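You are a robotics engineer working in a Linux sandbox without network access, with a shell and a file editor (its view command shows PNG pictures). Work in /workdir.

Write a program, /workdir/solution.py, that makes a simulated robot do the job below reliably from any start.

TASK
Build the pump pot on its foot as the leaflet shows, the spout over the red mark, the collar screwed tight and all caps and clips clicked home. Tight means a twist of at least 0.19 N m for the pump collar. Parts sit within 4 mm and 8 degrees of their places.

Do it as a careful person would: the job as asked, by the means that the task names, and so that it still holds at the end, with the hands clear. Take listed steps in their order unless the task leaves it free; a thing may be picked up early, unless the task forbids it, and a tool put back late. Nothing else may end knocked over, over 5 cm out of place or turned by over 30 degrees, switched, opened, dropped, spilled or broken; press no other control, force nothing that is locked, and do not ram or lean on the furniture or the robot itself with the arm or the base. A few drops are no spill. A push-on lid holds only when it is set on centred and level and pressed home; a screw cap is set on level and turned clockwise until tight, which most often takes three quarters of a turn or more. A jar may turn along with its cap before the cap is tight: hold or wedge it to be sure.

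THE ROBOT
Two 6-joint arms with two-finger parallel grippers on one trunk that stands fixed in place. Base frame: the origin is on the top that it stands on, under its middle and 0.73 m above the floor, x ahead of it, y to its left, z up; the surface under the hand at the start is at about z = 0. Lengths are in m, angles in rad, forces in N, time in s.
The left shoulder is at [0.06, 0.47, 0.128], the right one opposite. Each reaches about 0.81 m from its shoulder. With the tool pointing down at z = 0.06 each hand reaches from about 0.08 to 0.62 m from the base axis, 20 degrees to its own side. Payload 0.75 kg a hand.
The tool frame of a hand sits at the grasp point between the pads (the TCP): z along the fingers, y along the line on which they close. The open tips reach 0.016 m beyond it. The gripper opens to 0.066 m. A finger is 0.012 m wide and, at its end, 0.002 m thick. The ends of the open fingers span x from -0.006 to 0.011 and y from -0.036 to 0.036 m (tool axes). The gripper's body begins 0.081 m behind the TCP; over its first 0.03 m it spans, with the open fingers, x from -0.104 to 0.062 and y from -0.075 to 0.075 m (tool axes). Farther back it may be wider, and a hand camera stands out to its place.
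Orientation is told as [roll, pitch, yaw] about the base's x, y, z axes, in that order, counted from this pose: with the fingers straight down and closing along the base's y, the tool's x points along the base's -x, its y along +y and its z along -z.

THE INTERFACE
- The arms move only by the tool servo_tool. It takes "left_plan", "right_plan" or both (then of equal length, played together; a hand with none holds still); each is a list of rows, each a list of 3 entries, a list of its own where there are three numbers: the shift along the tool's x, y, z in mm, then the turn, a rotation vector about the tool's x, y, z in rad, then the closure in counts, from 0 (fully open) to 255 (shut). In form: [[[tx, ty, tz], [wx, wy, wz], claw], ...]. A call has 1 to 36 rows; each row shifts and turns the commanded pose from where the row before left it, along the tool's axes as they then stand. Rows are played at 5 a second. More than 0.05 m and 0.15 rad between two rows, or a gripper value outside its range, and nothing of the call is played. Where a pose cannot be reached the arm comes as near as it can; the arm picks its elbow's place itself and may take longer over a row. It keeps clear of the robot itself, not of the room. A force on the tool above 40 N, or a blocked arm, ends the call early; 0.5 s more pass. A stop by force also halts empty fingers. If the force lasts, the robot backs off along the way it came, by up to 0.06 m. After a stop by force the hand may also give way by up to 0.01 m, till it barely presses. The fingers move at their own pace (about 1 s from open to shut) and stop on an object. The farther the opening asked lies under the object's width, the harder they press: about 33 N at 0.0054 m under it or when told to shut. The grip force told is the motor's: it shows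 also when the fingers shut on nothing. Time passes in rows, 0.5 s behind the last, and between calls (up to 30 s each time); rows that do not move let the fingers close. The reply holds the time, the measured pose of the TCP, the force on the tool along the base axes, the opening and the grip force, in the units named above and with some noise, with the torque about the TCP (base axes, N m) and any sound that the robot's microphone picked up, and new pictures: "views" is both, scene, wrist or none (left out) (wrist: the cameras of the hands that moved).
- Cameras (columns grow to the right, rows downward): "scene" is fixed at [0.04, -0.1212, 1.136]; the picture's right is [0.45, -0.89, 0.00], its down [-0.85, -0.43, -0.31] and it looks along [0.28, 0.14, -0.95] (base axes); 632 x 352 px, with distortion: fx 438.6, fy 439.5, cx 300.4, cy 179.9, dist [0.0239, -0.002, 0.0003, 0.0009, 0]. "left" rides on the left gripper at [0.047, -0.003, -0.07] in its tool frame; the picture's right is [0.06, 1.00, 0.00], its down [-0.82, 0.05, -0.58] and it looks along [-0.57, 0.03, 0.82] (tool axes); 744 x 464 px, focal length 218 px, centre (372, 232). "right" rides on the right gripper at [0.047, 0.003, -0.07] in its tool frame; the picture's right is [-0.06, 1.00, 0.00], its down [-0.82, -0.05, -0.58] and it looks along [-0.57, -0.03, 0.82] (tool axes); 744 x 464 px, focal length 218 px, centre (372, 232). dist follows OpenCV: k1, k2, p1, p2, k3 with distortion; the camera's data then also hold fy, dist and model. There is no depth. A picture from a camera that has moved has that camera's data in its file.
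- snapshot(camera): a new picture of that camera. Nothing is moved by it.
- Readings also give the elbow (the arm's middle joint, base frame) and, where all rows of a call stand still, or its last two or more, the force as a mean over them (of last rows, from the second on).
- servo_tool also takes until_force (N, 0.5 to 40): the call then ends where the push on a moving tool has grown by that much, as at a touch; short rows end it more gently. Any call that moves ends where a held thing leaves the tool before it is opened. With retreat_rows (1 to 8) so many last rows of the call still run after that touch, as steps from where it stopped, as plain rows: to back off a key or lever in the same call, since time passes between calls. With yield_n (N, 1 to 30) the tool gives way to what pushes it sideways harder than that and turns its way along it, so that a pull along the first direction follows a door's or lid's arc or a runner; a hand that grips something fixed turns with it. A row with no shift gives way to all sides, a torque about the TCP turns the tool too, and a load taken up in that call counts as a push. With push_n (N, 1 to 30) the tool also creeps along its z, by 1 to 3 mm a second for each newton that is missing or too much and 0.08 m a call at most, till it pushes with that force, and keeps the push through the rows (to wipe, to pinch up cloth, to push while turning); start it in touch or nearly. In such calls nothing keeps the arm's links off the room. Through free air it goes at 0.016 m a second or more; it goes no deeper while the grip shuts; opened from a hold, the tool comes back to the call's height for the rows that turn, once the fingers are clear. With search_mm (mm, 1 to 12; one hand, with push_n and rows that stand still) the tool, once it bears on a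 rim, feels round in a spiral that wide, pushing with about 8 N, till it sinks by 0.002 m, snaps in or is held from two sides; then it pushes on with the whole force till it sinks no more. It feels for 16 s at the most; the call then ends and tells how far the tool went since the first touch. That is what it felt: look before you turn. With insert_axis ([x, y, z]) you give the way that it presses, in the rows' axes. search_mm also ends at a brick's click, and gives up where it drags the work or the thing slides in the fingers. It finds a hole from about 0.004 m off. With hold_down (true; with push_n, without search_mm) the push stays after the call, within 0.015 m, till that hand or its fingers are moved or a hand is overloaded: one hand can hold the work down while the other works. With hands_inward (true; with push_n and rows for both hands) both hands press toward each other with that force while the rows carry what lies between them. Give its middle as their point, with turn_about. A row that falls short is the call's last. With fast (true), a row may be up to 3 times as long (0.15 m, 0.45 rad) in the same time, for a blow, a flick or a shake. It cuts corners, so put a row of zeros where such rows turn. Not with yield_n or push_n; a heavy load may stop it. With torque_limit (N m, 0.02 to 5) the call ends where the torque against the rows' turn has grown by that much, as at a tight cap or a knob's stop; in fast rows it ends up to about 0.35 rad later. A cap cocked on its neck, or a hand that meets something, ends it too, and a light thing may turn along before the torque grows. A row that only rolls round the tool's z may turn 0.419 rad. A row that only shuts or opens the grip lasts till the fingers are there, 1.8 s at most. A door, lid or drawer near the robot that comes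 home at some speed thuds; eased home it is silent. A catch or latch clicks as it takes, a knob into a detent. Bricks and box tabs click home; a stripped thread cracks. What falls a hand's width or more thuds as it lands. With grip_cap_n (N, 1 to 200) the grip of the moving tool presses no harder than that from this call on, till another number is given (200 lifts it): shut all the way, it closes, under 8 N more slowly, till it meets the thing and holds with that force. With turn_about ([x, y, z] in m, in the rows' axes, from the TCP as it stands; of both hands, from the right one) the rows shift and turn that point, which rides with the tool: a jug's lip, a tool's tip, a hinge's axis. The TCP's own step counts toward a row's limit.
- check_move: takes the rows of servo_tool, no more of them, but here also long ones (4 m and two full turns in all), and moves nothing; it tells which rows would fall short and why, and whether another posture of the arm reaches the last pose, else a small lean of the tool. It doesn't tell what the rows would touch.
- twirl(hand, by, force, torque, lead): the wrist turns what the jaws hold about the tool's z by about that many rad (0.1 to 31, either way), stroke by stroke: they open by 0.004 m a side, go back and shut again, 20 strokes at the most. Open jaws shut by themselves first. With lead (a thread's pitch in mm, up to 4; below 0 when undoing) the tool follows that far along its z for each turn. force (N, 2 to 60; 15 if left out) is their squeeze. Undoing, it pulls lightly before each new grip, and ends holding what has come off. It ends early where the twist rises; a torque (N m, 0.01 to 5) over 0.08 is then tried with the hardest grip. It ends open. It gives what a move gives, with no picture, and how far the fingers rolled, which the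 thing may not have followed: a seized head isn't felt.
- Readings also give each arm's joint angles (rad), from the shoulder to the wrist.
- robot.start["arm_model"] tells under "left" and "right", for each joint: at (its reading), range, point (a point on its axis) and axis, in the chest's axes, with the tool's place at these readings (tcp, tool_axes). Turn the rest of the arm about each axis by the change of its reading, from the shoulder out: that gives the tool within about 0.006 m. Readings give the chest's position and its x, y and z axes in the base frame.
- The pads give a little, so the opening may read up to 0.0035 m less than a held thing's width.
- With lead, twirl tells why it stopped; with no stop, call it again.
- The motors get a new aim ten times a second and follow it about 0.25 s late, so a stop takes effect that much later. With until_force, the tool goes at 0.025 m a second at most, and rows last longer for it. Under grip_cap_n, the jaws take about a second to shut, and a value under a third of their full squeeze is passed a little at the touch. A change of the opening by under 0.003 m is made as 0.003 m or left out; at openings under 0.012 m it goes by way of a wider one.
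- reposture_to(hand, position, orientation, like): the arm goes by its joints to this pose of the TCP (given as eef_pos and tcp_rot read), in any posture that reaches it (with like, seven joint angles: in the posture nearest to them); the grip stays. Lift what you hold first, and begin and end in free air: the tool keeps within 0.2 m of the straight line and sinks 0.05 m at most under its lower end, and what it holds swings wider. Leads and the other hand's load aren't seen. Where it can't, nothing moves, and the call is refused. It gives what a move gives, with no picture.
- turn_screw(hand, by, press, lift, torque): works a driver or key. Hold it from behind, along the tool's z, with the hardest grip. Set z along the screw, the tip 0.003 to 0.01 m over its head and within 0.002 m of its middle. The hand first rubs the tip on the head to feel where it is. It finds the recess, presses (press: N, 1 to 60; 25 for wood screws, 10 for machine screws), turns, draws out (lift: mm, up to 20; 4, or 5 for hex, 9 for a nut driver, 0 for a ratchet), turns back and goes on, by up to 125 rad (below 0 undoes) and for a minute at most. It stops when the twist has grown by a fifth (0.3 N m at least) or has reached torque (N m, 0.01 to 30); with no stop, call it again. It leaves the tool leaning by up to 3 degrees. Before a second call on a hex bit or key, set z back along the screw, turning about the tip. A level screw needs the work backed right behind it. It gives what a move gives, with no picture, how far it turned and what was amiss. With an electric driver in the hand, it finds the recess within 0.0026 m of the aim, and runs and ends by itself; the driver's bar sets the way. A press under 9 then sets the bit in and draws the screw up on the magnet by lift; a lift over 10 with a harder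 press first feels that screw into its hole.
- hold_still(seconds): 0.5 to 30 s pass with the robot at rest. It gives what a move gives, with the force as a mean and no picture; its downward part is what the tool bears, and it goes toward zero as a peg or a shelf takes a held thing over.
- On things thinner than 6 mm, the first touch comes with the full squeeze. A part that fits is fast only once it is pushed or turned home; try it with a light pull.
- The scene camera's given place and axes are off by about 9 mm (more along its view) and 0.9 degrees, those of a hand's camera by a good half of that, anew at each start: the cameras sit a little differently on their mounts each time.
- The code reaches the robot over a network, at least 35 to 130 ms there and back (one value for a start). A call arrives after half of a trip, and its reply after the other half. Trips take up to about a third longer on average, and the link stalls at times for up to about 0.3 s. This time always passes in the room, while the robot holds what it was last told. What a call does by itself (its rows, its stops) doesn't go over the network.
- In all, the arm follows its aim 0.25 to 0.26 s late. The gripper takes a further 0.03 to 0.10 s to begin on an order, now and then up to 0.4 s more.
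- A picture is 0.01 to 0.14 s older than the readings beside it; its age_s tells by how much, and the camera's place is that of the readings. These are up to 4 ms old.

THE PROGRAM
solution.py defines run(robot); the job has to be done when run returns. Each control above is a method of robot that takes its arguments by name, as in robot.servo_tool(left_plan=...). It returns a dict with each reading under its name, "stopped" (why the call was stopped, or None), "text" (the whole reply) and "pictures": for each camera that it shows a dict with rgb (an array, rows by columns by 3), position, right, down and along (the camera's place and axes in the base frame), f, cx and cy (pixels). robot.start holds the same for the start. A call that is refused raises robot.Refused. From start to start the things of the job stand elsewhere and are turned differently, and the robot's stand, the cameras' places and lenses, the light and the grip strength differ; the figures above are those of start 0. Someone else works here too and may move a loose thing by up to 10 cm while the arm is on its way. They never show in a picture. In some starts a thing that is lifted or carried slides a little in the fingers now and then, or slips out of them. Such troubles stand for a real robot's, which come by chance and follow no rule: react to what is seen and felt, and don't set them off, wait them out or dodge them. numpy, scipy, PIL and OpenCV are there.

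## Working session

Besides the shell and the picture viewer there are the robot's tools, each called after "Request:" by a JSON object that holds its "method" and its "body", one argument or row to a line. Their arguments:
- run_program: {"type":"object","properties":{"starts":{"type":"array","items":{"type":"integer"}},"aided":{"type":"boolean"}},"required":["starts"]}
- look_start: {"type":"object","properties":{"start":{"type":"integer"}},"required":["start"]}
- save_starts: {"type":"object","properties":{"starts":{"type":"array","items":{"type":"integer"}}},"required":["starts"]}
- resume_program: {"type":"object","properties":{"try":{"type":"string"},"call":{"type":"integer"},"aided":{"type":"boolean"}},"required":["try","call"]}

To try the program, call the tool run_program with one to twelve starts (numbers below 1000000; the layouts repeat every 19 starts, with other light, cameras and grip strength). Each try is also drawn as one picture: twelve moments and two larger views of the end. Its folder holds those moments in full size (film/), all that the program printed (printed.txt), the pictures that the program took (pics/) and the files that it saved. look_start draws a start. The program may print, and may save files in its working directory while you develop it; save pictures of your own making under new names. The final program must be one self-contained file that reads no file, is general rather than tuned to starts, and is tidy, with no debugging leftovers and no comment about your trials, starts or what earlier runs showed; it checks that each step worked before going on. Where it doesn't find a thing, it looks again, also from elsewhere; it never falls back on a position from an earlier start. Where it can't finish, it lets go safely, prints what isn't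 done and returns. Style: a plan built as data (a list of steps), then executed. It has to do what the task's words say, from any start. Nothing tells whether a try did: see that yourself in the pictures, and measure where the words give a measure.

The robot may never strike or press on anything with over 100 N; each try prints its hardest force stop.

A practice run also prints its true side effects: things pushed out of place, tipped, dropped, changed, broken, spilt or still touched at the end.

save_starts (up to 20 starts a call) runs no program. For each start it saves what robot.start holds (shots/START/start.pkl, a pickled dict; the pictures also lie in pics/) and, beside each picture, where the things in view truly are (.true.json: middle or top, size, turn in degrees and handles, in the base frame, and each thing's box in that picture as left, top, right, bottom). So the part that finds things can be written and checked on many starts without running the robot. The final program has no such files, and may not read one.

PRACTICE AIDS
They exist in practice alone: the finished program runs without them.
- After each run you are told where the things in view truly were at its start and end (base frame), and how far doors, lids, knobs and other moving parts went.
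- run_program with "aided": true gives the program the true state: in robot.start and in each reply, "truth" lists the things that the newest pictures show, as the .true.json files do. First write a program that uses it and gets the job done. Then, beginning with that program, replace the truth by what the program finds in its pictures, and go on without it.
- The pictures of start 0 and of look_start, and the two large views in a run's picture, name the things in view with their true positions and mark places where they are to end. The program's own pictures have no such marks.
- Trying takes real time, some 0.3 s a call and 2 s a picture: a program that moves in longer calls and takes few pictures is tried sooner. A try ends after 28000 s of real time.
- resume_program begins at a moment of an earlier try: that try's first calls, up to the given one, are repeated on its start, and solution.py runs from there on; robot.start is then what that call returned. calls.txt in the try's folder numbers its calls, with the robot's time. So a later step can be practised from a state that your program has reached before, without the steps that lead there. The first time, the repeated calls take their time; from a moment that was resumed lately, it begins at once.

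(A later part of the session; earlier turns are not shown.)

```bash
cd /workdir
for s in 12 14; do sed -n '/===== 17/,$p' runs/032_start$s/log.txt | grep -v "jaws\|review" | cut -c1-165; done
```

```text
[1075 1246] ===== 17 fit press cap
[1075 1246] next_move press cap right w42 cost 2.9 pitch 45 stop None
[1083 1262] fit approach press cap  m0.89 c0.84 n163 moved [0.5 0.5 0. ]° [0.7 0.1 0.2]mm mid [ 325.7 -355.8    7. ] tilt 0.7
[1088 1266] settle [0.3 1.2 0.4] 0.4°
[1089 1267] fit approach press cap  m0.87 c0.80 n207 moved [-0. -0. -0.]° [-0.5  0.1  0.2]mm mid [ 325.3 -355.6    7.2] tilt 0.7
[1093 1270] settle [-0.4 -0.1  0. ] 0.1°
[1099 1277] fit take press cap hand m0.80 c0.69 n246 moved [-0.  0.  0.]° [ 0.3  0.1 -0.7]mm mid [ 323.7 -355.5   51.7] tilt 1.0
[1099 1277] fit take press cap hand m0.80 c0.68 n246 moved [-0.  0.  0.]° [ 0.4  0.1 -0.7]mm mid [ 323.8 -355.5   51.7] tilt 1.0
[1104 1287] fit sight press cap hand m0.78 c0.59 n248 moved [-0.   0.2  0. ]° [ 0.2 -0.  -0.2]mm mid [334.4  72.4 265.7] tilt 0.4
[1104 1287] fit sight press cap hand m0.78 c0.59 n246 moved [-0.1  0.1  0. ]° [ 0.2  0.  -0.1]mm mid [334.4  72.5 265.7] tilt 0.3
[1104 1287] fit sight collar  m0.79 c0.89 n220 moved [-0.1  0.1 -0. ]° [-0.9 -0.6  0.8]mm mid [334.8  71.6 223.4] tilt 0.1 true [335.  69. 223.] 0 -105.0
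[1110 1292] settle [ 1.4 -1.5  2.6] 0.9°
[1111 1293]    at [ 2.  -0.6 16.8] 0.7° F [-1.8 -2.8 -0.7] w40.6
[1112 1294]    at [ 1.4 -1.1 16.1] 0.4° F [-3.5 -5.  -3. ] w40.6
[1113 1294]    at [ 1.1 -1.  16.2] 0.4° F [-2.9 -5.4 -3. ] w40.6
[1114 1295]    at [-0.6 -0.1 15.5] 0.2° F [-4.6 -8.3 -3.9] w40.6
[1115 1296]    at [ 1.5  0.5 16. ] 0.7° F [1.5 1.3 3.3] w40.6
[1116 1297]    at [-0.3 -0.7 13.8] 0.2° F [-0.5 -0.7  0.8] w40.6
[1117 1298]    at [-0.4  0.6 11.8] 0.1° F [1.3 1.4 3.3] w40.6
[1118 1298]    at [0.2 0.8 8.3] 0.1° F [1.4 2.1 3.3] w40.6
[1119 1299]    at [0.8 1.1 4.3] 0.3° F [1.7 2.1 2.5] w40.6
[1120 1300]    at [0.5 1.1 2.6] 0.2° F [0.4 1.4 2.5] w40.6
[1121 1301]    at [1.2 1.8 1.6] 0.4° F [0.6 3.4 5.6] w40.6
[1122 1302]    at [1.4 1.6 1.5] 0.5° F [2.1 6.1 4.4] w40.6
[1123 1302]    at [1.  0.6 1.4] 0.5° F [3.8 8.6 6.9] w40.6
[1123 1302] lower 4 [1.  0.6 1.4] F [3.8 8.6 6.9]
[1124 1303]    at [0.9 0.6 1.5] 0.6° F [5.4 8.6 5.4] w40.6
[1125 1304]    at [0.3 0.2 1.3] 0.6° F [3.7 7.4 5.2] w40.6
[1126 1305]   >> heard: snap
[1126 1305]    at [-0.2 -0.5  0.3] 0.3° F [ 3.8  6.1 13.5] w40.6
[1126 1305] lower 27 [-0.2 -0.5  0.3] F [ 3.8  6.1 13.5]
[1130 1310] == checkpoint 17 TRUE [ 325. -359.    7.]
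[1130 1310] ===== 18 fit handle
[1130 1310] next_move handle left w12 cost 3.5 pitch 35 stop None
[1136 1320] fit approach handle  m0.63 c0.82 n412 moved [0.6 0.3 0.2]° [-0.5 -0.   0.2]mm mid [501.8 133.5  71.7] tilt 0.7
[1139 1323] settle [ 0.9 -1.1 -0.4] 0.2°
[1140 1323] fit approach handle  m0.61 c0.82 n479 moved [ 0.1 -0.   0.1]° [0.1 0.1 0. ]mm mid [502.  133.7  71.7] tilt 0.8
[1149 1331] settle [ 0.9 -0.4 -1.7] 0.2°
[1155 1338] fit take handle hand m0.59 c0.90 n497 moved [ 0.1  1.3 -0.2]° [-0.3  0.3 -2. ]mm mid [492.4 141.  135.2] tilt 5.1
[1155 1338] fit take handle hand m0.61 c0.87 n498 moved [ 0.1  2.9 -0. ]° [-1.4  0.  -5.3]mm mid [492.  143.4 138.6] tilt 6.2
[1160 1349] fit sight handle hand m0.60 c0.93 n496 moved [0.  0.4 0.1]° [ 0.4 -0.1 -1. ]mm mid [323.9 116.2 259.4] tilt 0.5
[1160 1349] fit sight handle hand m0.59 c0.89 n501 moved [ 0.1  2.4 -0.1]° [-0.3 -0.2 -3.1]mm mid [321.4 115.6 261.6] tilt 1.9
[1160 1349] fit sight shoulder  m0.58 c0.38 n40 moved [ 1.7 -1.   1. ]° [1.5 2.8 1.2]mm mid [333.7  71.1 182.3] tilt 2.2 true [335.  69. 181.] 0 -173.0
[1164 1354] settle [-0.4 -1.1  0.9] 0.6°
[1166 1356] fit sight handle hand m0.59 c0.94 n449 moved [ 0.1 -0.2 -0. ]° [ 0.6 -0.  -0.6]mm mid [333.5  73.3 256.2] tilt 0.2
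[1166 1356] fit sight handle hand m0.58 c0.91 n453 moved [ 0.1  2.  -0. ]° [-0.6 -0.2 -2. ]mm mid [331.5  72.8 258.2] tilt 2.0
[1166 1356] fit sight shoulder  m0.57 c0.37 n96 moved [ 2.2  0.5 -0.4]° [ 1.1 -1.4  1. ]mm mid [335.5  70.9 182.1] tilt 2.3 true [335.  69. 181.] 0 -173.0
[1172 1362] settle [-0.1  0.3 -1.3] 0.1°
[1173 1362]    at [ 0.6 -0.6 15.4] 0.2° F [ 3.3 -9.6  6.4] w12.7
[1174 1363]    at [ 0.4  0.1 15.1] 0.5° F [  3.  -10.    7.4] w12.7
[1174 1363] lower 4 [ 0.4  0.1 15.1] F [  3.  -10.    7.4]
[1177 1366] fit sight handle hand m0.59 c0.95 n445 moved [ 0.1 -0.1 -0. ]° [ 0.1 -0.  -0.2]mm mid [333.4  75.1 254.6] tilt 0.4
[1177 1366] fit sight handle hand m0.58 c0.91 n444 moved [ 0.1  1.9 -0. ]° [-0.8 -0.1 -1.9]mm mid [331.2  74.6 256.6] tilt 2.2
[1177 1366] fit sight shoulder  m0.59 c0.42 n109 moved [ 2.1  0.6 -0. ]° [ 0.3 -1.6  0.6]mm mid [335.5  70.9 181.7] tilt 2.2 true [335.  69. 181.] 0 -173.0
[1179 1368] settle [0.1 0.7 0.2] 0.3°
[1180 1369]    at [ 0.7 -0.5 14.9] 0.3° F [ 3.2 -9.5  5.6] w12.7
[1181 1370]    at [ 0.7 -0.1 15.1] 0.7° F [ 2.7 -9.7  6.4] w12.7
[1182 1371]    at [ 0.4  0.4 14.9] 0.7° F [-2.   2.9  2.3] w12.7
[1183 1372]    at [ 0.1  1.  14.4] 0.5° F [-2.5  6.1  2.8] w12.7
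[1184 1372]    at [ 0.2  0.9 14.4] 0.5° F [-2.6  4.6  5.3] w12.7
[1185 1373]    at [ 0.5  1.1 13.8] 0.3° F [-2.4  5.6  4.4] w12.7
[1186 1374]    at [ 0.8  1.  13.8] 0.3° F [ 1.7 -2.2 11.3] w12.7
[1186 1374] lower 4 [ 0.8  1.  13.8] F [ 1.7 -2.2 11.3]
[1188 1376] settle [-0.2  0.5  0.7] 0.4°
[1189 1377]    at [ 0.5 -0.8 14.9] 0.2° F [ 3.3 -8.7  4.7] w12.7
[1190 1378]    at [ 0.5 -0.1 13.9] 0.2° F [ 3.8 -9.9  6.3] w12.7
[1191 1378]    at [ 0.8 -0.3 14. ] 0.6° F [ 2.1 -8.8  7.5] w12.7
[1191 1378] lower 4 [ 0.8 -0.3 14. ] F [ 2.1 -8.8  7.5]
[1197 1384] settle [-0.   0.6 -0. ] 0.3°
[1198 1384]    at [ 0.7 -1.6 17.8] 0.4° F [ 1.  -2.4 -0.2] w12.7
[1199 1385]    at [ 0.4 -1.7 16.5] 0.4° F [ 3.  -8.3  4.2] w12.7
[1200 1386]    at [ 0.1 -1.5 13.9] 0.3° F [ 3.4 -8.9  5.9] w12.7
[1201 1387]    at [ 0.1 -1.4 13.9] 0.5° F [ 2.9 -9.5  7.2] w12.7
[1201 1387] lower 4 [ 0.1 -1.4 13.9] F [ 2.9 -9.5  7.2]
[1207 1392] settle [-0.7  3.5 -3.2] 0.7°
[1208 1393]    at [-0.6  0.5 13.7] 0.2° F [ 4.1 -8.   5.7] w12.7
[1209 1393]    at [-0.1 -0.2 13.7] 0.4° F [ 2.6 -8.3  6.4] w12.7
[1210 1394]    at [-0.1 -0.2 13.7] 0.5° F [ 2.8 -8.   6.6] w12.7
[1210 1394] lower 4 [-0.1 -0.2 13.7] F [ 2.8 -8.   6.6]
[1215 1398] settle [ 0.4 -0.  -0.2] 0.2°
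[1216 1399]    at [ 0.2 -0.3 15. ] 0.1° F [  4.4 -10.    4.9] w12.7
[1217 1400]    at [ 0.2  0.3 13.8] 0.4° F [ 3.9 -9.9  4.8] w12.7
[1218 1401]    at [ 1.1 -0.8 13.4] 0.6° F [ 1.9 -5.  12.4] w12.9
[1218 1401] lower 4 [ 1.1 -0.8 13.4] F [ 1.9 -5.  12.4]
[1221 1404] fit sight handle hand m0.60 c0.94 n438 moved [-0.   2.3  0.2]° [ 0.4  0.  -0.2]mm mid [332.   72.7 255.8] tilt 2.3
[1221 1404] fit sight handle hand m0.60 c0.90 n439 moved [0.  4.  0.1]° [-0.4 -0.1 -1.5]mm mid [330.3  72.3 257.5] tilt 4.0
[1221 1404] fit sight shoulder  m0.56 c0.29 n94 moved [ 0.2  0.7 -0.2]° [0.7 0.  1. ]mm mid [335.7  72.4 182.1] tilt 0.5 true [335.  70. 181.] 0 -173.0
[1227 1409] settle [-1.3  0.4 -0.1] 0.2°
[1228 1410]    at [ 1.  -1.3 14.6] 0.3° F [ 0.9 -4.6  6.9] w12.7
[1229 1411]    at [ 2.6  0.  14.3] 0.8° F [ 3.4 -8.5  6.9] w12.7
[1229 1411] lower 4 [ 2.6  0.  14.3] F [ 3.4 -8.5  6.9]
[1230 1412]    at [ 2.3  0.2 14.1] 0.7° F [-1.   1.4  3.3] w12.7
[1231 1412]    at [ 1.8  0.8 13.9] 0.6° F [-1.7  7.3 -1.3] w12.7
[1232 1413]    at [ 1.5  1.1 13.9] 0.5° F [-0.9  5.3 -0.4] w12.7
[1233 1414]    at [ 1.3 -0.2 13.2] 0.4° F [ 1.1 -2.6 11.7] w12.7
[1234 1415]    at [ 3.3  0.1 13. ] 0.7° F [ 3.4 -6.  17.7] w12.7
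[1235 1415]    at [ 4.4  0.4 13. ] 0.9° F [ 3.2 -3.8 19. ] w12.9
[1236 1416]    at [ 4.1  2.5 12.9] 0.9° F [ 2.6 -1.7 20. ] w12.9
[1237 1417]    at [ 4.   2.9 12.8] 1.1° F [ 2.1 -3.2 24.1] w12.9
[1238 1418]    at [ 4.3  1.8 12.8] 1.0° F [ 3.3 -6.3 30.3] w12.9
[1238 1418] lower 27 [ 4.3  1.8 12.8] F [ 3.3 -6.3 30.3]
[1243 1422] settle [0.8 0.2 0.6] 0.3°
[1244 1423]    at [-0.6  2.1 18.1] 0.1° F [ 1.9 -5.2  1.5] w12.9
[1245 1424]    at [-0.2  0.2 15.8] 0.2° F [ 3.6 -8.2  4.1] w12.9
[1246 1425]    at [-0.2 -0.2 16.1] 0.5° F [ 2.8 -6.2  2.4] w12.9
[1247 1426]    at [-0.2 -0.4 16.1] 0.7° F [ 1.6 -4.6  2.3] w12.9
[1248 1426]    at [-0.5 -0.1 16. ] 0.4° F [ 1.7 -7.2  3.9] w12.9
[1249 1427]    at [-0.4  0.3 14. ] 0.2° F [ 0.7 -1.7  3.7] w12.9
[1250 1428]    at [ 1.2 -0.1 12.8] 0.4° F [-0.3 -5.5 12.5] w12.9
[1251 1429]    at [ 2.4 -0.5 12.6] 0.8° F [-0.2  1.1  8.5] w12.7
[1251 1429] lower 4 [ 2.4 -0.5 12.6] F [-0.2  1.1  8.5]
[1254 1431] settle [0.4 0.4 0.1] 0.2°
[1255 1432]    at [ 0.  -0.4 16.9] 0.2° F [ 3.3 -8.4  2.9] w12.7
[1256 1433]    at [-0.2 -1.  14.2] 0.2° F [ 4.9 -8.6  4.2] w12.7
[1257 1434]    at [-0.1 -0.8 12.8] 0.3° F [ 2.3 -8.6  4. ] w12.7
[1258 1434]    at [ 0.2 -1.1 11.9] 0.6° F [ 4.4 -8.9  4.4] w12.7
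[1259 1435]    at [-0.8  0.5  9.8] 0.5° F [0.3 0.3 0.7] w12.7
[1260 1436]    at [-1.8  0.2  6.9] 0.3° F [ 1.1 -0.7  2.1] w12.7
[1261 1437]    at [ 0.7 -1.5  2.7] 0.1° F [ 2.2 -5.6  6.7] w12.7
[1262 1438]    at [ 0.8 -0.4  2.8] 0.6° F [ 1.9 -9.1  5.5] w12.7
[1263 1438]    at [ 0.7 -0.6  2.6] 0.6° F [ 0.6 -3.5  2.3] w12.7
[1264 1439]    at [ 0.8 -0.5  2.4] 0.5° F [-0.3 -0.4  5.6] w12.7
[1265 1440]    at [ 1.2 -0.4  2.2] 0.5° F [-0.4 -0.8  8.8] w12.7
[1265 1440] lower 4 [ 1.2 -0.4  2.2] F [-0.4 -0.8  8.8]
[1266 1441]    at [ 1.4 -0.2  2.3] 0.4° F [-3.1  4.9  2.5] w12.7
[1267 1442]    at [ 1.5 -0.3  2.3] 0.4° F [-1.   0.8  3. ] w12.7
[1268 1442]    at [ 1.4 -0.6  2.2] 0.6° F [ 1.3 -5.5 12.2] w12.7
[1269 1443]    at [ 2.3 -1.4  1.9] 0.9° F [ 1.3 -7.6 16.8] w12.7
[1270 1444]    at [ 1.5 -0.1  1.8] 0.7° F [ 1.  -3.7 16.3] w12.7
[1271 1445]    at [ 1.3 -0.1  1.6] 0.6° F [ 0.4 -2.9 17.8] w12.7
[1272 1446]   >> heard: snap
[1272 1446]    at [0.8 0.2 0.8] 0.5° F [ 1.8 -5.4 19.5] w12.9
[1272 1446] lower 27 [0.8 0.2 0.8] F [ 1.8 -5.4 19.5]
[1276 1450] == checkpoint 18 TRUE
[1276 1450] ===== 19 align handle
[1287 1477] fit align foot  m0.66 c0.59 n231 moved [ 0.3  0.5 -1.8]° [ 0.7 -1.5  0.9]mm mid [333.9  77.9  16.6] tilt 0.6 true [334.  75.  16.] 0 -174.0
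[1287 1477] fit align shoulder  m0.59 c0.76 n216 moved [0.1 0.2 0.8]° [ 0.1 -0.7  0.1]mm mid [335.2  71.7 181.2] tilt 0.2 true [335.  70. 181.] 0 -172.0
[1287 1477] align error -3.3790734406984213
[1293 1490] fit approach handle  m0.57 c0.94 n341 moved [-0.4  0.3 -0.7]° [-2.   0.5 -0.2]mm mid [333.1  72.  227.3] tilt 0.3
[1295 1492] settle [0.7 0.2 1. ] 0.3°
[1296 1493] fit approach handle  m0.55 c0.95 n386 moved [-0.1  0.1  0.1]° [-0.4  0.1  0.1]mm mid [332.7  72.1 227.4] tilt 0.5
[1300 1497] settle [-0.1 -0.1  1.1] 0.3°
[1305 1502] settle [ 0.5 -0.4  0.1] 0.1°
[1318 1527] fit align foot  m0.72 c0.79 n476 moved [-0.5  0.   0.2]° [-0.1 -0.   0.5]mm mid [333.9  77.9  17.1] tilt 0.6 true [334.  75.  16.] 0 -174.0
[1318 1527] fit align shoulder  m0.61 c0.81 n573 moved [-0.2  0.3 -1.4]° [-0.2  0.3  0.8]mm mid [335.  72. 182.] tilt 0.2 true [335.  70. 181.] 0 -176.0
[1318 1527] align error 1.5677756970573724
[1318 1527] == checkpoint 19 TRUE
[1318 1527] !! BUILT
[1103 1422] ===== 17 fit press cap
[1103 1422] next_move press cap left w42 cost 2.4 pitch 30 stop None
[1109 1436] fit approach press cap  m0.75 c0.91 n183 moved [-0.2 -0.2  0. ]° [-0.3 -0.3  0.1]mm mid [350.  -98.5   7. ] tilt 0.3 true [352. -95.   7.] 0 8.0
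[1115 1441] settle [ 0.4  0.7 -2.5] 0.6°
[1116 1442] fit approach press cap  m0.72 c0.91 n220 moved [-0.  -0.1  0. ]° [-0. -0. -0.]mm mid [350.  -98.6   7. ] tilt 0.4 true [352. -95.   7.] 0 8.0
[1122 1448] settle [0.1 0.7 0.7] 0.2°
[1128 1454] fit take press cap hand m0.75 c0.86 n255 moved [-0.1 -0.1  0. ]° [-0.4  0.6 -0.2]mm mid [348.5 -97.2  40.8] tilt 1.2 true [350. -94.  41.] 2 8.0
[1128 1454] fit take press cap hand m0.75 c0.86 n255 moved [-0.1 -0.1  0. ]° [-0.4  0.6 -0.2]mm mid [348.5 -97.2  40.8] tilt 1.2 true [350. -94.  41.] 2 8.0
[1131 1463] fit sight press cap hand m0.74 c0.75 n255 moved [-0.1  0.   0. ]° [0.  0.1 0.1]mm mid [329.7  67.8 267.3] tilt 0.5 true [331.  70. 268.] 0 -31.0
[1131 1463] fit sight press cap hand m0.74 c0.75 n255 moved [-0.1  0.   0. ]° [0.  0.1 0.1]mm mid [329.7  67.7 267.3] tilt 0.5 true [331.  70. 268.] 0 -31.0
[1131 1463] fit sight collar  m0.74 c0.91 n273 moved [0.  0.1 0. ]° [-0.2  0.5  1. ]mm mid [330.9  67.5 223.7] tilt 0.1 true [332.  70. 224.] 0 52.0
[1133 1466] settle [ 0.3 -0.1 -0.6] 0.4°
[1134 1467]    at [0.  0.4 9.9] 0.2° F [ 0.2 -0.5  1.8] w41.0
[1135 1468]    at [0.3 0.2 8.3] 0.2° F [-0.2 -0.6  1.7] w41.0
[1136 1468]    at [-0.2  0.4  5.7] 0.2° F [ 1.1 -1.1  2.4] w41.0
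[1137 1469]    at [-0.2  0.4  1.5] 0.2° F [ 0.7 -2.1  2.5] w41.0
[1138 1470]    at [ 0.9 -0.7  0.9] 0.5° F [ 0.9 -2.   8.7] w41.0
[1138 1470] lower 4 [ 0.9 -0.7  0.9] F [ 0.9 -2.   8.7]
[1139 1471]    at [ 1.2 -0.5  0.9] 0.5° F [-0.3 -1.3  6.7] w41.0
[1140 1472]   >> heard: snap
[1140 1472]    at [ 1.  -1.4 -0.5] 0.8° F [ 1.3 -0.9 10.6] w41.0
[1140 1472] lower 27 [ 1.  -1.4 -0.5] F [ 1.3 -0.9 10.6]
[1144 1476] == checkpoint 17 TRUE [333.  69. 243.]
[1144 1476] ===== 18 fit handle
[1144 1476] next_move handle left w12 cost 1.9 pitch 30 stop None
[1148 1483] fit approach handle  m0.78 c0.89 n227 moved [ 0.2 -0.7  0.2]° [ 0.3  1.8 -0. ]mm mid [472.9  98.3  71.3] tilt 0.4
[1151 1486] settle [-0.3  0.4  0.9] 0.3°
[1152 1487] fit approach handle  m0.74 c0.86 n265 moved [ 0.3 -0.  -0.1]° [-0.1 -0.3 -0. ]mm mid [472.8  97.9  71.3] tilt 0.7
[1158 1492] settle [-0.1 -0.5 -0.7] 0.2°
[1164 1500] fit take handle hand m0.65 c0.74 n309 moved [ 0.9  1.4 -0.3]° [-0.5 -0.2  0.4]mm mid [471.8 101.8 136.6] tilt 2.5
[1164 1500] fit take handle hand m0.65 c0.74 n309 moved [ 0.9  1.4 -0.3]° [-0.5 -0.2  0.5]mm mid [471.8 101.8 136.6] tilt 2.5
[1167 1507] fit sight handle hand m0.60 c0.79 n309 moved [ 0.4  0.4 -0.1]° [ 0.1  0.  -0.8]mm mid [278.8  60.3 258.6] tilt 0.3
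[1167 1507] fit sight handle hand m0.60 c0.79 n311 moved [ 0.3  0.4 -0.1]° [ 0.1  0.  -0.9]mm mid [278.9  60.3 258.7] tilt 0.3
[1167 1507] fit sight shoulder  m0.65 c0.27 n29 moved [0.  0.2 0.5]° [ 0.5 -0.7  0.4]mm mid [330.3  64.8 182.4] tilt 0.5 true [332.  70. 183.] 0 -83.0
[1169 1510] settle [0.2 0.3 1.7] 0.5°
[1171 1512] fit sight handle hand m0.61 c0.81 n311 moved [-0.1 -0.1  0. ]° [-0.  -0.  -0.1]mm mid [330.3  66.5 257.6] tilt 0.7
[1171 1512] fit sight handle hand m0.62 c0.81 n311 moved [-0.1 -0.1  0. ]° [-0.  -0.  -0.2]mm mid [330.3  66.5 257.6] tilt 0.6
[1171 1512] fit sight shoulder  m0.88 c0.51 n63 moved [ 0.1 -0.4  0.9]° [1.  1.2 1. ]mm mid [330.8  66.8 183. ] tilt 0.5 true [332.  70. 183.] 0 -83.0
[1174 1516] settle [-0.2 -0.2  0.6] 0.3°
[1175 1516]    at [ 0.8  0.1 17.2] 0.2° F [ 5.6 -6.1  4.2] w12.9
[1176 1517]    at [-0.5  0.3 14.6] 0.2° F [ 5.9 -6.1  2.9] w12.9
[1177 1518]    at [-0.4  0.2 14.6] 0.3° F [ 3.9 -6.3  4. ] w12.9
[1178 1519]    at [-0.7  0.5 14.6] 0.4° F [ 5.  -5.5  5.5] w12.9
[1179 1520]    at [-0.7  0.2 14.7] 0.4° F [1.  0.  7.4] w12.9
[1179 1520] lower 4 [-0.7  0.2 14.7] F [1.  0.  7.4]
[1182 1523] fit sight handle hand m0.61 c0.78 n311 moved [0.  0.1 0.1]° [-0.  -0.  -0.1]mm mid [329.7  67.5 257. ] tilt 0.2
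[1182 1523] fit sight handle hand m0.61 c0.78 n311 moved [0.1 0.1 0.1]° [-0.  -0.  -0.1]mm mid [329.7  67.5 257. ] tilt 0.2
[1182 1523] fit sight shoulder  m0.80 c0.49 n70 moved [ 0.  -0.2  0.1]° [-0.2  0.5  0.9]mm mid [330.9  67.3 182.9] tilt 0.4 true [332.  70. 183.] 0 -83.0
[1184 1526] settle [-0.3 -0.  -1.3] 0.4°
[1185 1526]    at [ 0.6  0.3 14.6] 0.5° F [ 5.1 -4.9  4.8] w12.9
[1186 1527]    at [ 0.3  0.1 14.7] 0.5° F [-1.9  2.   2.3] w12.9
[1187 1528]    at [ 0.2  0.7 14.6] 0.4° F [-2.6  2.6  1.2] w12.9
[1188 1529]    at [-1.5  1.9 14.1] 0.2° F [-2.7  3.8  1.6] w12.9
[1189 1530]    at [-1.2  1.8 14.1] 0.2° F [-2.2  3.1  3.4] w12.9
[1190 1531]    at [ 0.3  0.3 14.4] 0.4° F [-1.2  0.5  6.7] w12.9
[1190 1531] lower 4 [ 0.3  0.3 14.4] F [-1.2  0.5  6.7]
[1196 1536] settle [ 1.1 -0.2  2.2] 0.4°
[1197 1537]    at [ 1.3 -1.9 18.8] 0.5° F [-1.5  3.2 -1.2] w12.9
[1198 1538]    at [ 0.5 -1.5 17.3] 0.4° F [-0.2 -1.5  1.5] w12.9
[1199 1539]    at [ 1.2 -2.  13.8] 0.3° F [ 2.  -2.8  7.4] w12.9
[1200 1540]    at [ 0.8 -0.6 13.7] 0.3° F [ 5.  -6.4  4.5] w12.9
[1201 1540]    at [ 0.2 -0.3 13.8] 0.6° F [ 4.5 -5.6  5.8] w12.9
[1202 1541]    at [-0.2  0.5 13.5] 0.3° F [-2.7  3.1  2.4] w12.9
[1203 1542]    at [-0.1  0.1 13.6] 0.4° F [ 0.5 -0.4  7.7] w12.9
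[1203 1542] lower 4 [-0.1  0.1 13.6] F [ 0.5 -0.4  7.7]
[1208 1547] settle [ 0.  -0.8  0.1] 0.2°
[1209 1547]    at [ 0.3 -0.7 15.7] 0.1° F [ 0.3 -0.5  1.7] w12.9
[1210 1548]    at [-0.4  0.1 11.9] 0.4° F [ 4.1 -5.9  4.4] w12.9
[1211 1549]    at [-0.1 -0.4 11.4] 0.6° F [ 3.4 -5.3  5.6] w12.9
[1212 1550]    at [ 0.1 -0.8 11.5] 0.5° F [-0.2  0.4  6.5] w12.9
[1213 1551]    at [ 0.3 -1.  11.4] 0.6° F [-0.9  1.2  6.1] w12.9
[1214 1552]    at [-0.4 -0.5  9.8] 0.5° F [ 0.9 -1.8 10.1] w12.9
[1215 1553]    at [-0.8  0.3  9.3] 0.4° F [ 1.9 -1.2 12.5] w12.9
[1215 1553] lower 4 [-0.8  0.3  9.3] F [ 1.9 -1.2 12.5]
[1218 1556] settle [ 0.2 -0.2 -0.3] 0.3°
[1219 1557]    at [ 0.6 -0.7 15.2] 0.2° F [ 3.6 -5.7  4.7] w12.9
[1220 1558]    at [ 1.1 -0.7 15.5] 0.5° F [ 3.4 -4.8  5.7] w12.9
[1221 1558]    at [ 0.6 -0.3 15.3] 0.7° F [ 3.8 -4.9  5.2] w12.9
[1222 1559]    at [ 0.8  0.6 15.3] 0.5° F [-0.1 -0.8  6.4] w12.9
[1223 1560]    at [ 0.1  1.  14.7] 0.4° F [-0.2  0.5  7.7] w12.9
[1223 1560] lower 4 [ 0.1  1.  14.7] F [-0.2  0.5  7.7]
[1229 1565] settle [ 0.7 -0.  -0.1] 0.2°
[1230 1566]    at [ 1.4 -2.2 14.6] 0.4° F [ 1.7 -1.7  7.3] w12.9
[1231 1567]    at [ 0.2 -1.3 13.9] 0.6° F [ 5.4 -5.   5.7] w12.9
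[1232 1568]    at [ 0.2 -1.3 14.1] 0.6° F [ 4.2 -5.7  5.5] w12.9
[1233 1569]    at [-0.7  0.1 13.3] 0.4° F [0.8 0.5 7.1] w12.9
[1233 1569] lower 4 [-0.7  0.1 13.3] F [0.8 0.5 7.1]
[1236 1572] fit sight handle hand m0.61 c0.78 n311 moved [-0.7  0.6  0.5]° [-0.3  0.   0. ]mm mid [330.7  68.5 255. ] tilt 1.0
[1236 1572] fit sight handle hand m0.61 c0.78 n315 moved [-0.5  0.6  0.4]° [-0.1  0.  -0.1]mm mid [330.4  68.8 255.1] tilt 0.8
[1236 1572] fit sight shoulder  m0.80 c0.45 n71 moved [ 0.1 -0.1 -0.2]° [-0.5  0.4  0.9]mm mid [330.6  67.7 182.9] tilt 0.4 true [332.  70. 183.] 0 -84.0
[1242 1578] settle [0.6 0.4 1.2] 0.3°
[1243 1578]    at [ 1.   0.1 17.3] 0.4° F [ 5.7 -6.2  3.8] w12.9
[1244 1579]    at [-1.6 -1.  15.3] 0.2° F [ 5.7 -5.1  3.3] w12.9
[1245 1580]    at [-1.3 -1.  14.8] 0.3° F [ 5.3 -6.2  3.8] w12.9
[1246 1581]    at [-0.5 -0.6 14.7] 0.4° F [ 2.1 -1.9  0.2] w12.9
[1247 1582]    at [-0.4 -0.3 14.6] 0.4° F [ 0.3 -0.2  6.4] w12.9
[1248 1583]    at [-0.4 -0.1 13.7] 0.3° F [-1.6  3.7  2.6] w12.9
[1249 1584]    at [ 0.6 -2.1 12.5] 0.6° F [ 2.  -3.7 12.8] w12.9
[1250 1584]    at [ 0.8 -3.  12.5] 0.7° F [ 2.3 -3.  14.6] w12.9
[1250 1584] lower 4 [ 0.8 -3.  12.5] F [ 2.3 -3.  14.6]
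[1251 1585]    at [ 0.  -2.2 13. ] 0.7° F [ 1.3 -0.8  6.9] w12.9
[1252 1586]    at [-0.5 -2.1 12.9] 0.7° F [ 1.  -3.  12.3] w12.9
[1253 1587]    at [-0.6 -2.  12.8] 0.7° F [ 4.  -5.2 17. ] w12.9
[1254 1588]    at [-1.5 -1.1 12.5] 0.7° F [ 1.1 -2.9 17.4] w12.9
[1255 1589]   >> heard: snap
[1255 1589]    at [-2.3 -0.5 12.1] 0.7° F [ 0.  -1.9 16.8] w12.9
[1255 1589] lower 27 [-2.3 -0.5 12.1] F [ 0.  -1.9 16.8]
[1259 1594] == checkpoint 18 TRUE
[1259 1594] ===== 19 align handle
[1270 1617] fit align foot  m0.75 c0.75 n415 moved [-0.3 -0.1 -0.1]° [ 0.4 -1.6 -0.4]mm mid [324.6  66.3  15.3] tilt 0.3 true [325.  69.  16.] 0 -83.0
[1270 1617] fit align shoulder  m0.64 c0.77 n405 moved [-0.4 -0.5 -1.9]° [-0.5 -0.4 -1.4]mm mid [330.2  67.3 180.6] tilt 0.4 true [331.  70. 181.] 0 -84.0
[1270 1617] align error -0.5384068216443505
[1270 1617] == checkpoint 19 TRUE
[1270 1617] !! BUILT
```

```bash
cd /workdir && wc -l src/*.py
```

```text
   114 src/dbg.py
   214 src/s1_geom.py
   127 src/s2_parts.py
   193 src/s3_see.py
   205 src/s4_arm.py
   281 src/s5_plan.py
   426 src/s6_survey.py
   422 src/s7_job.py
  1982 total
```

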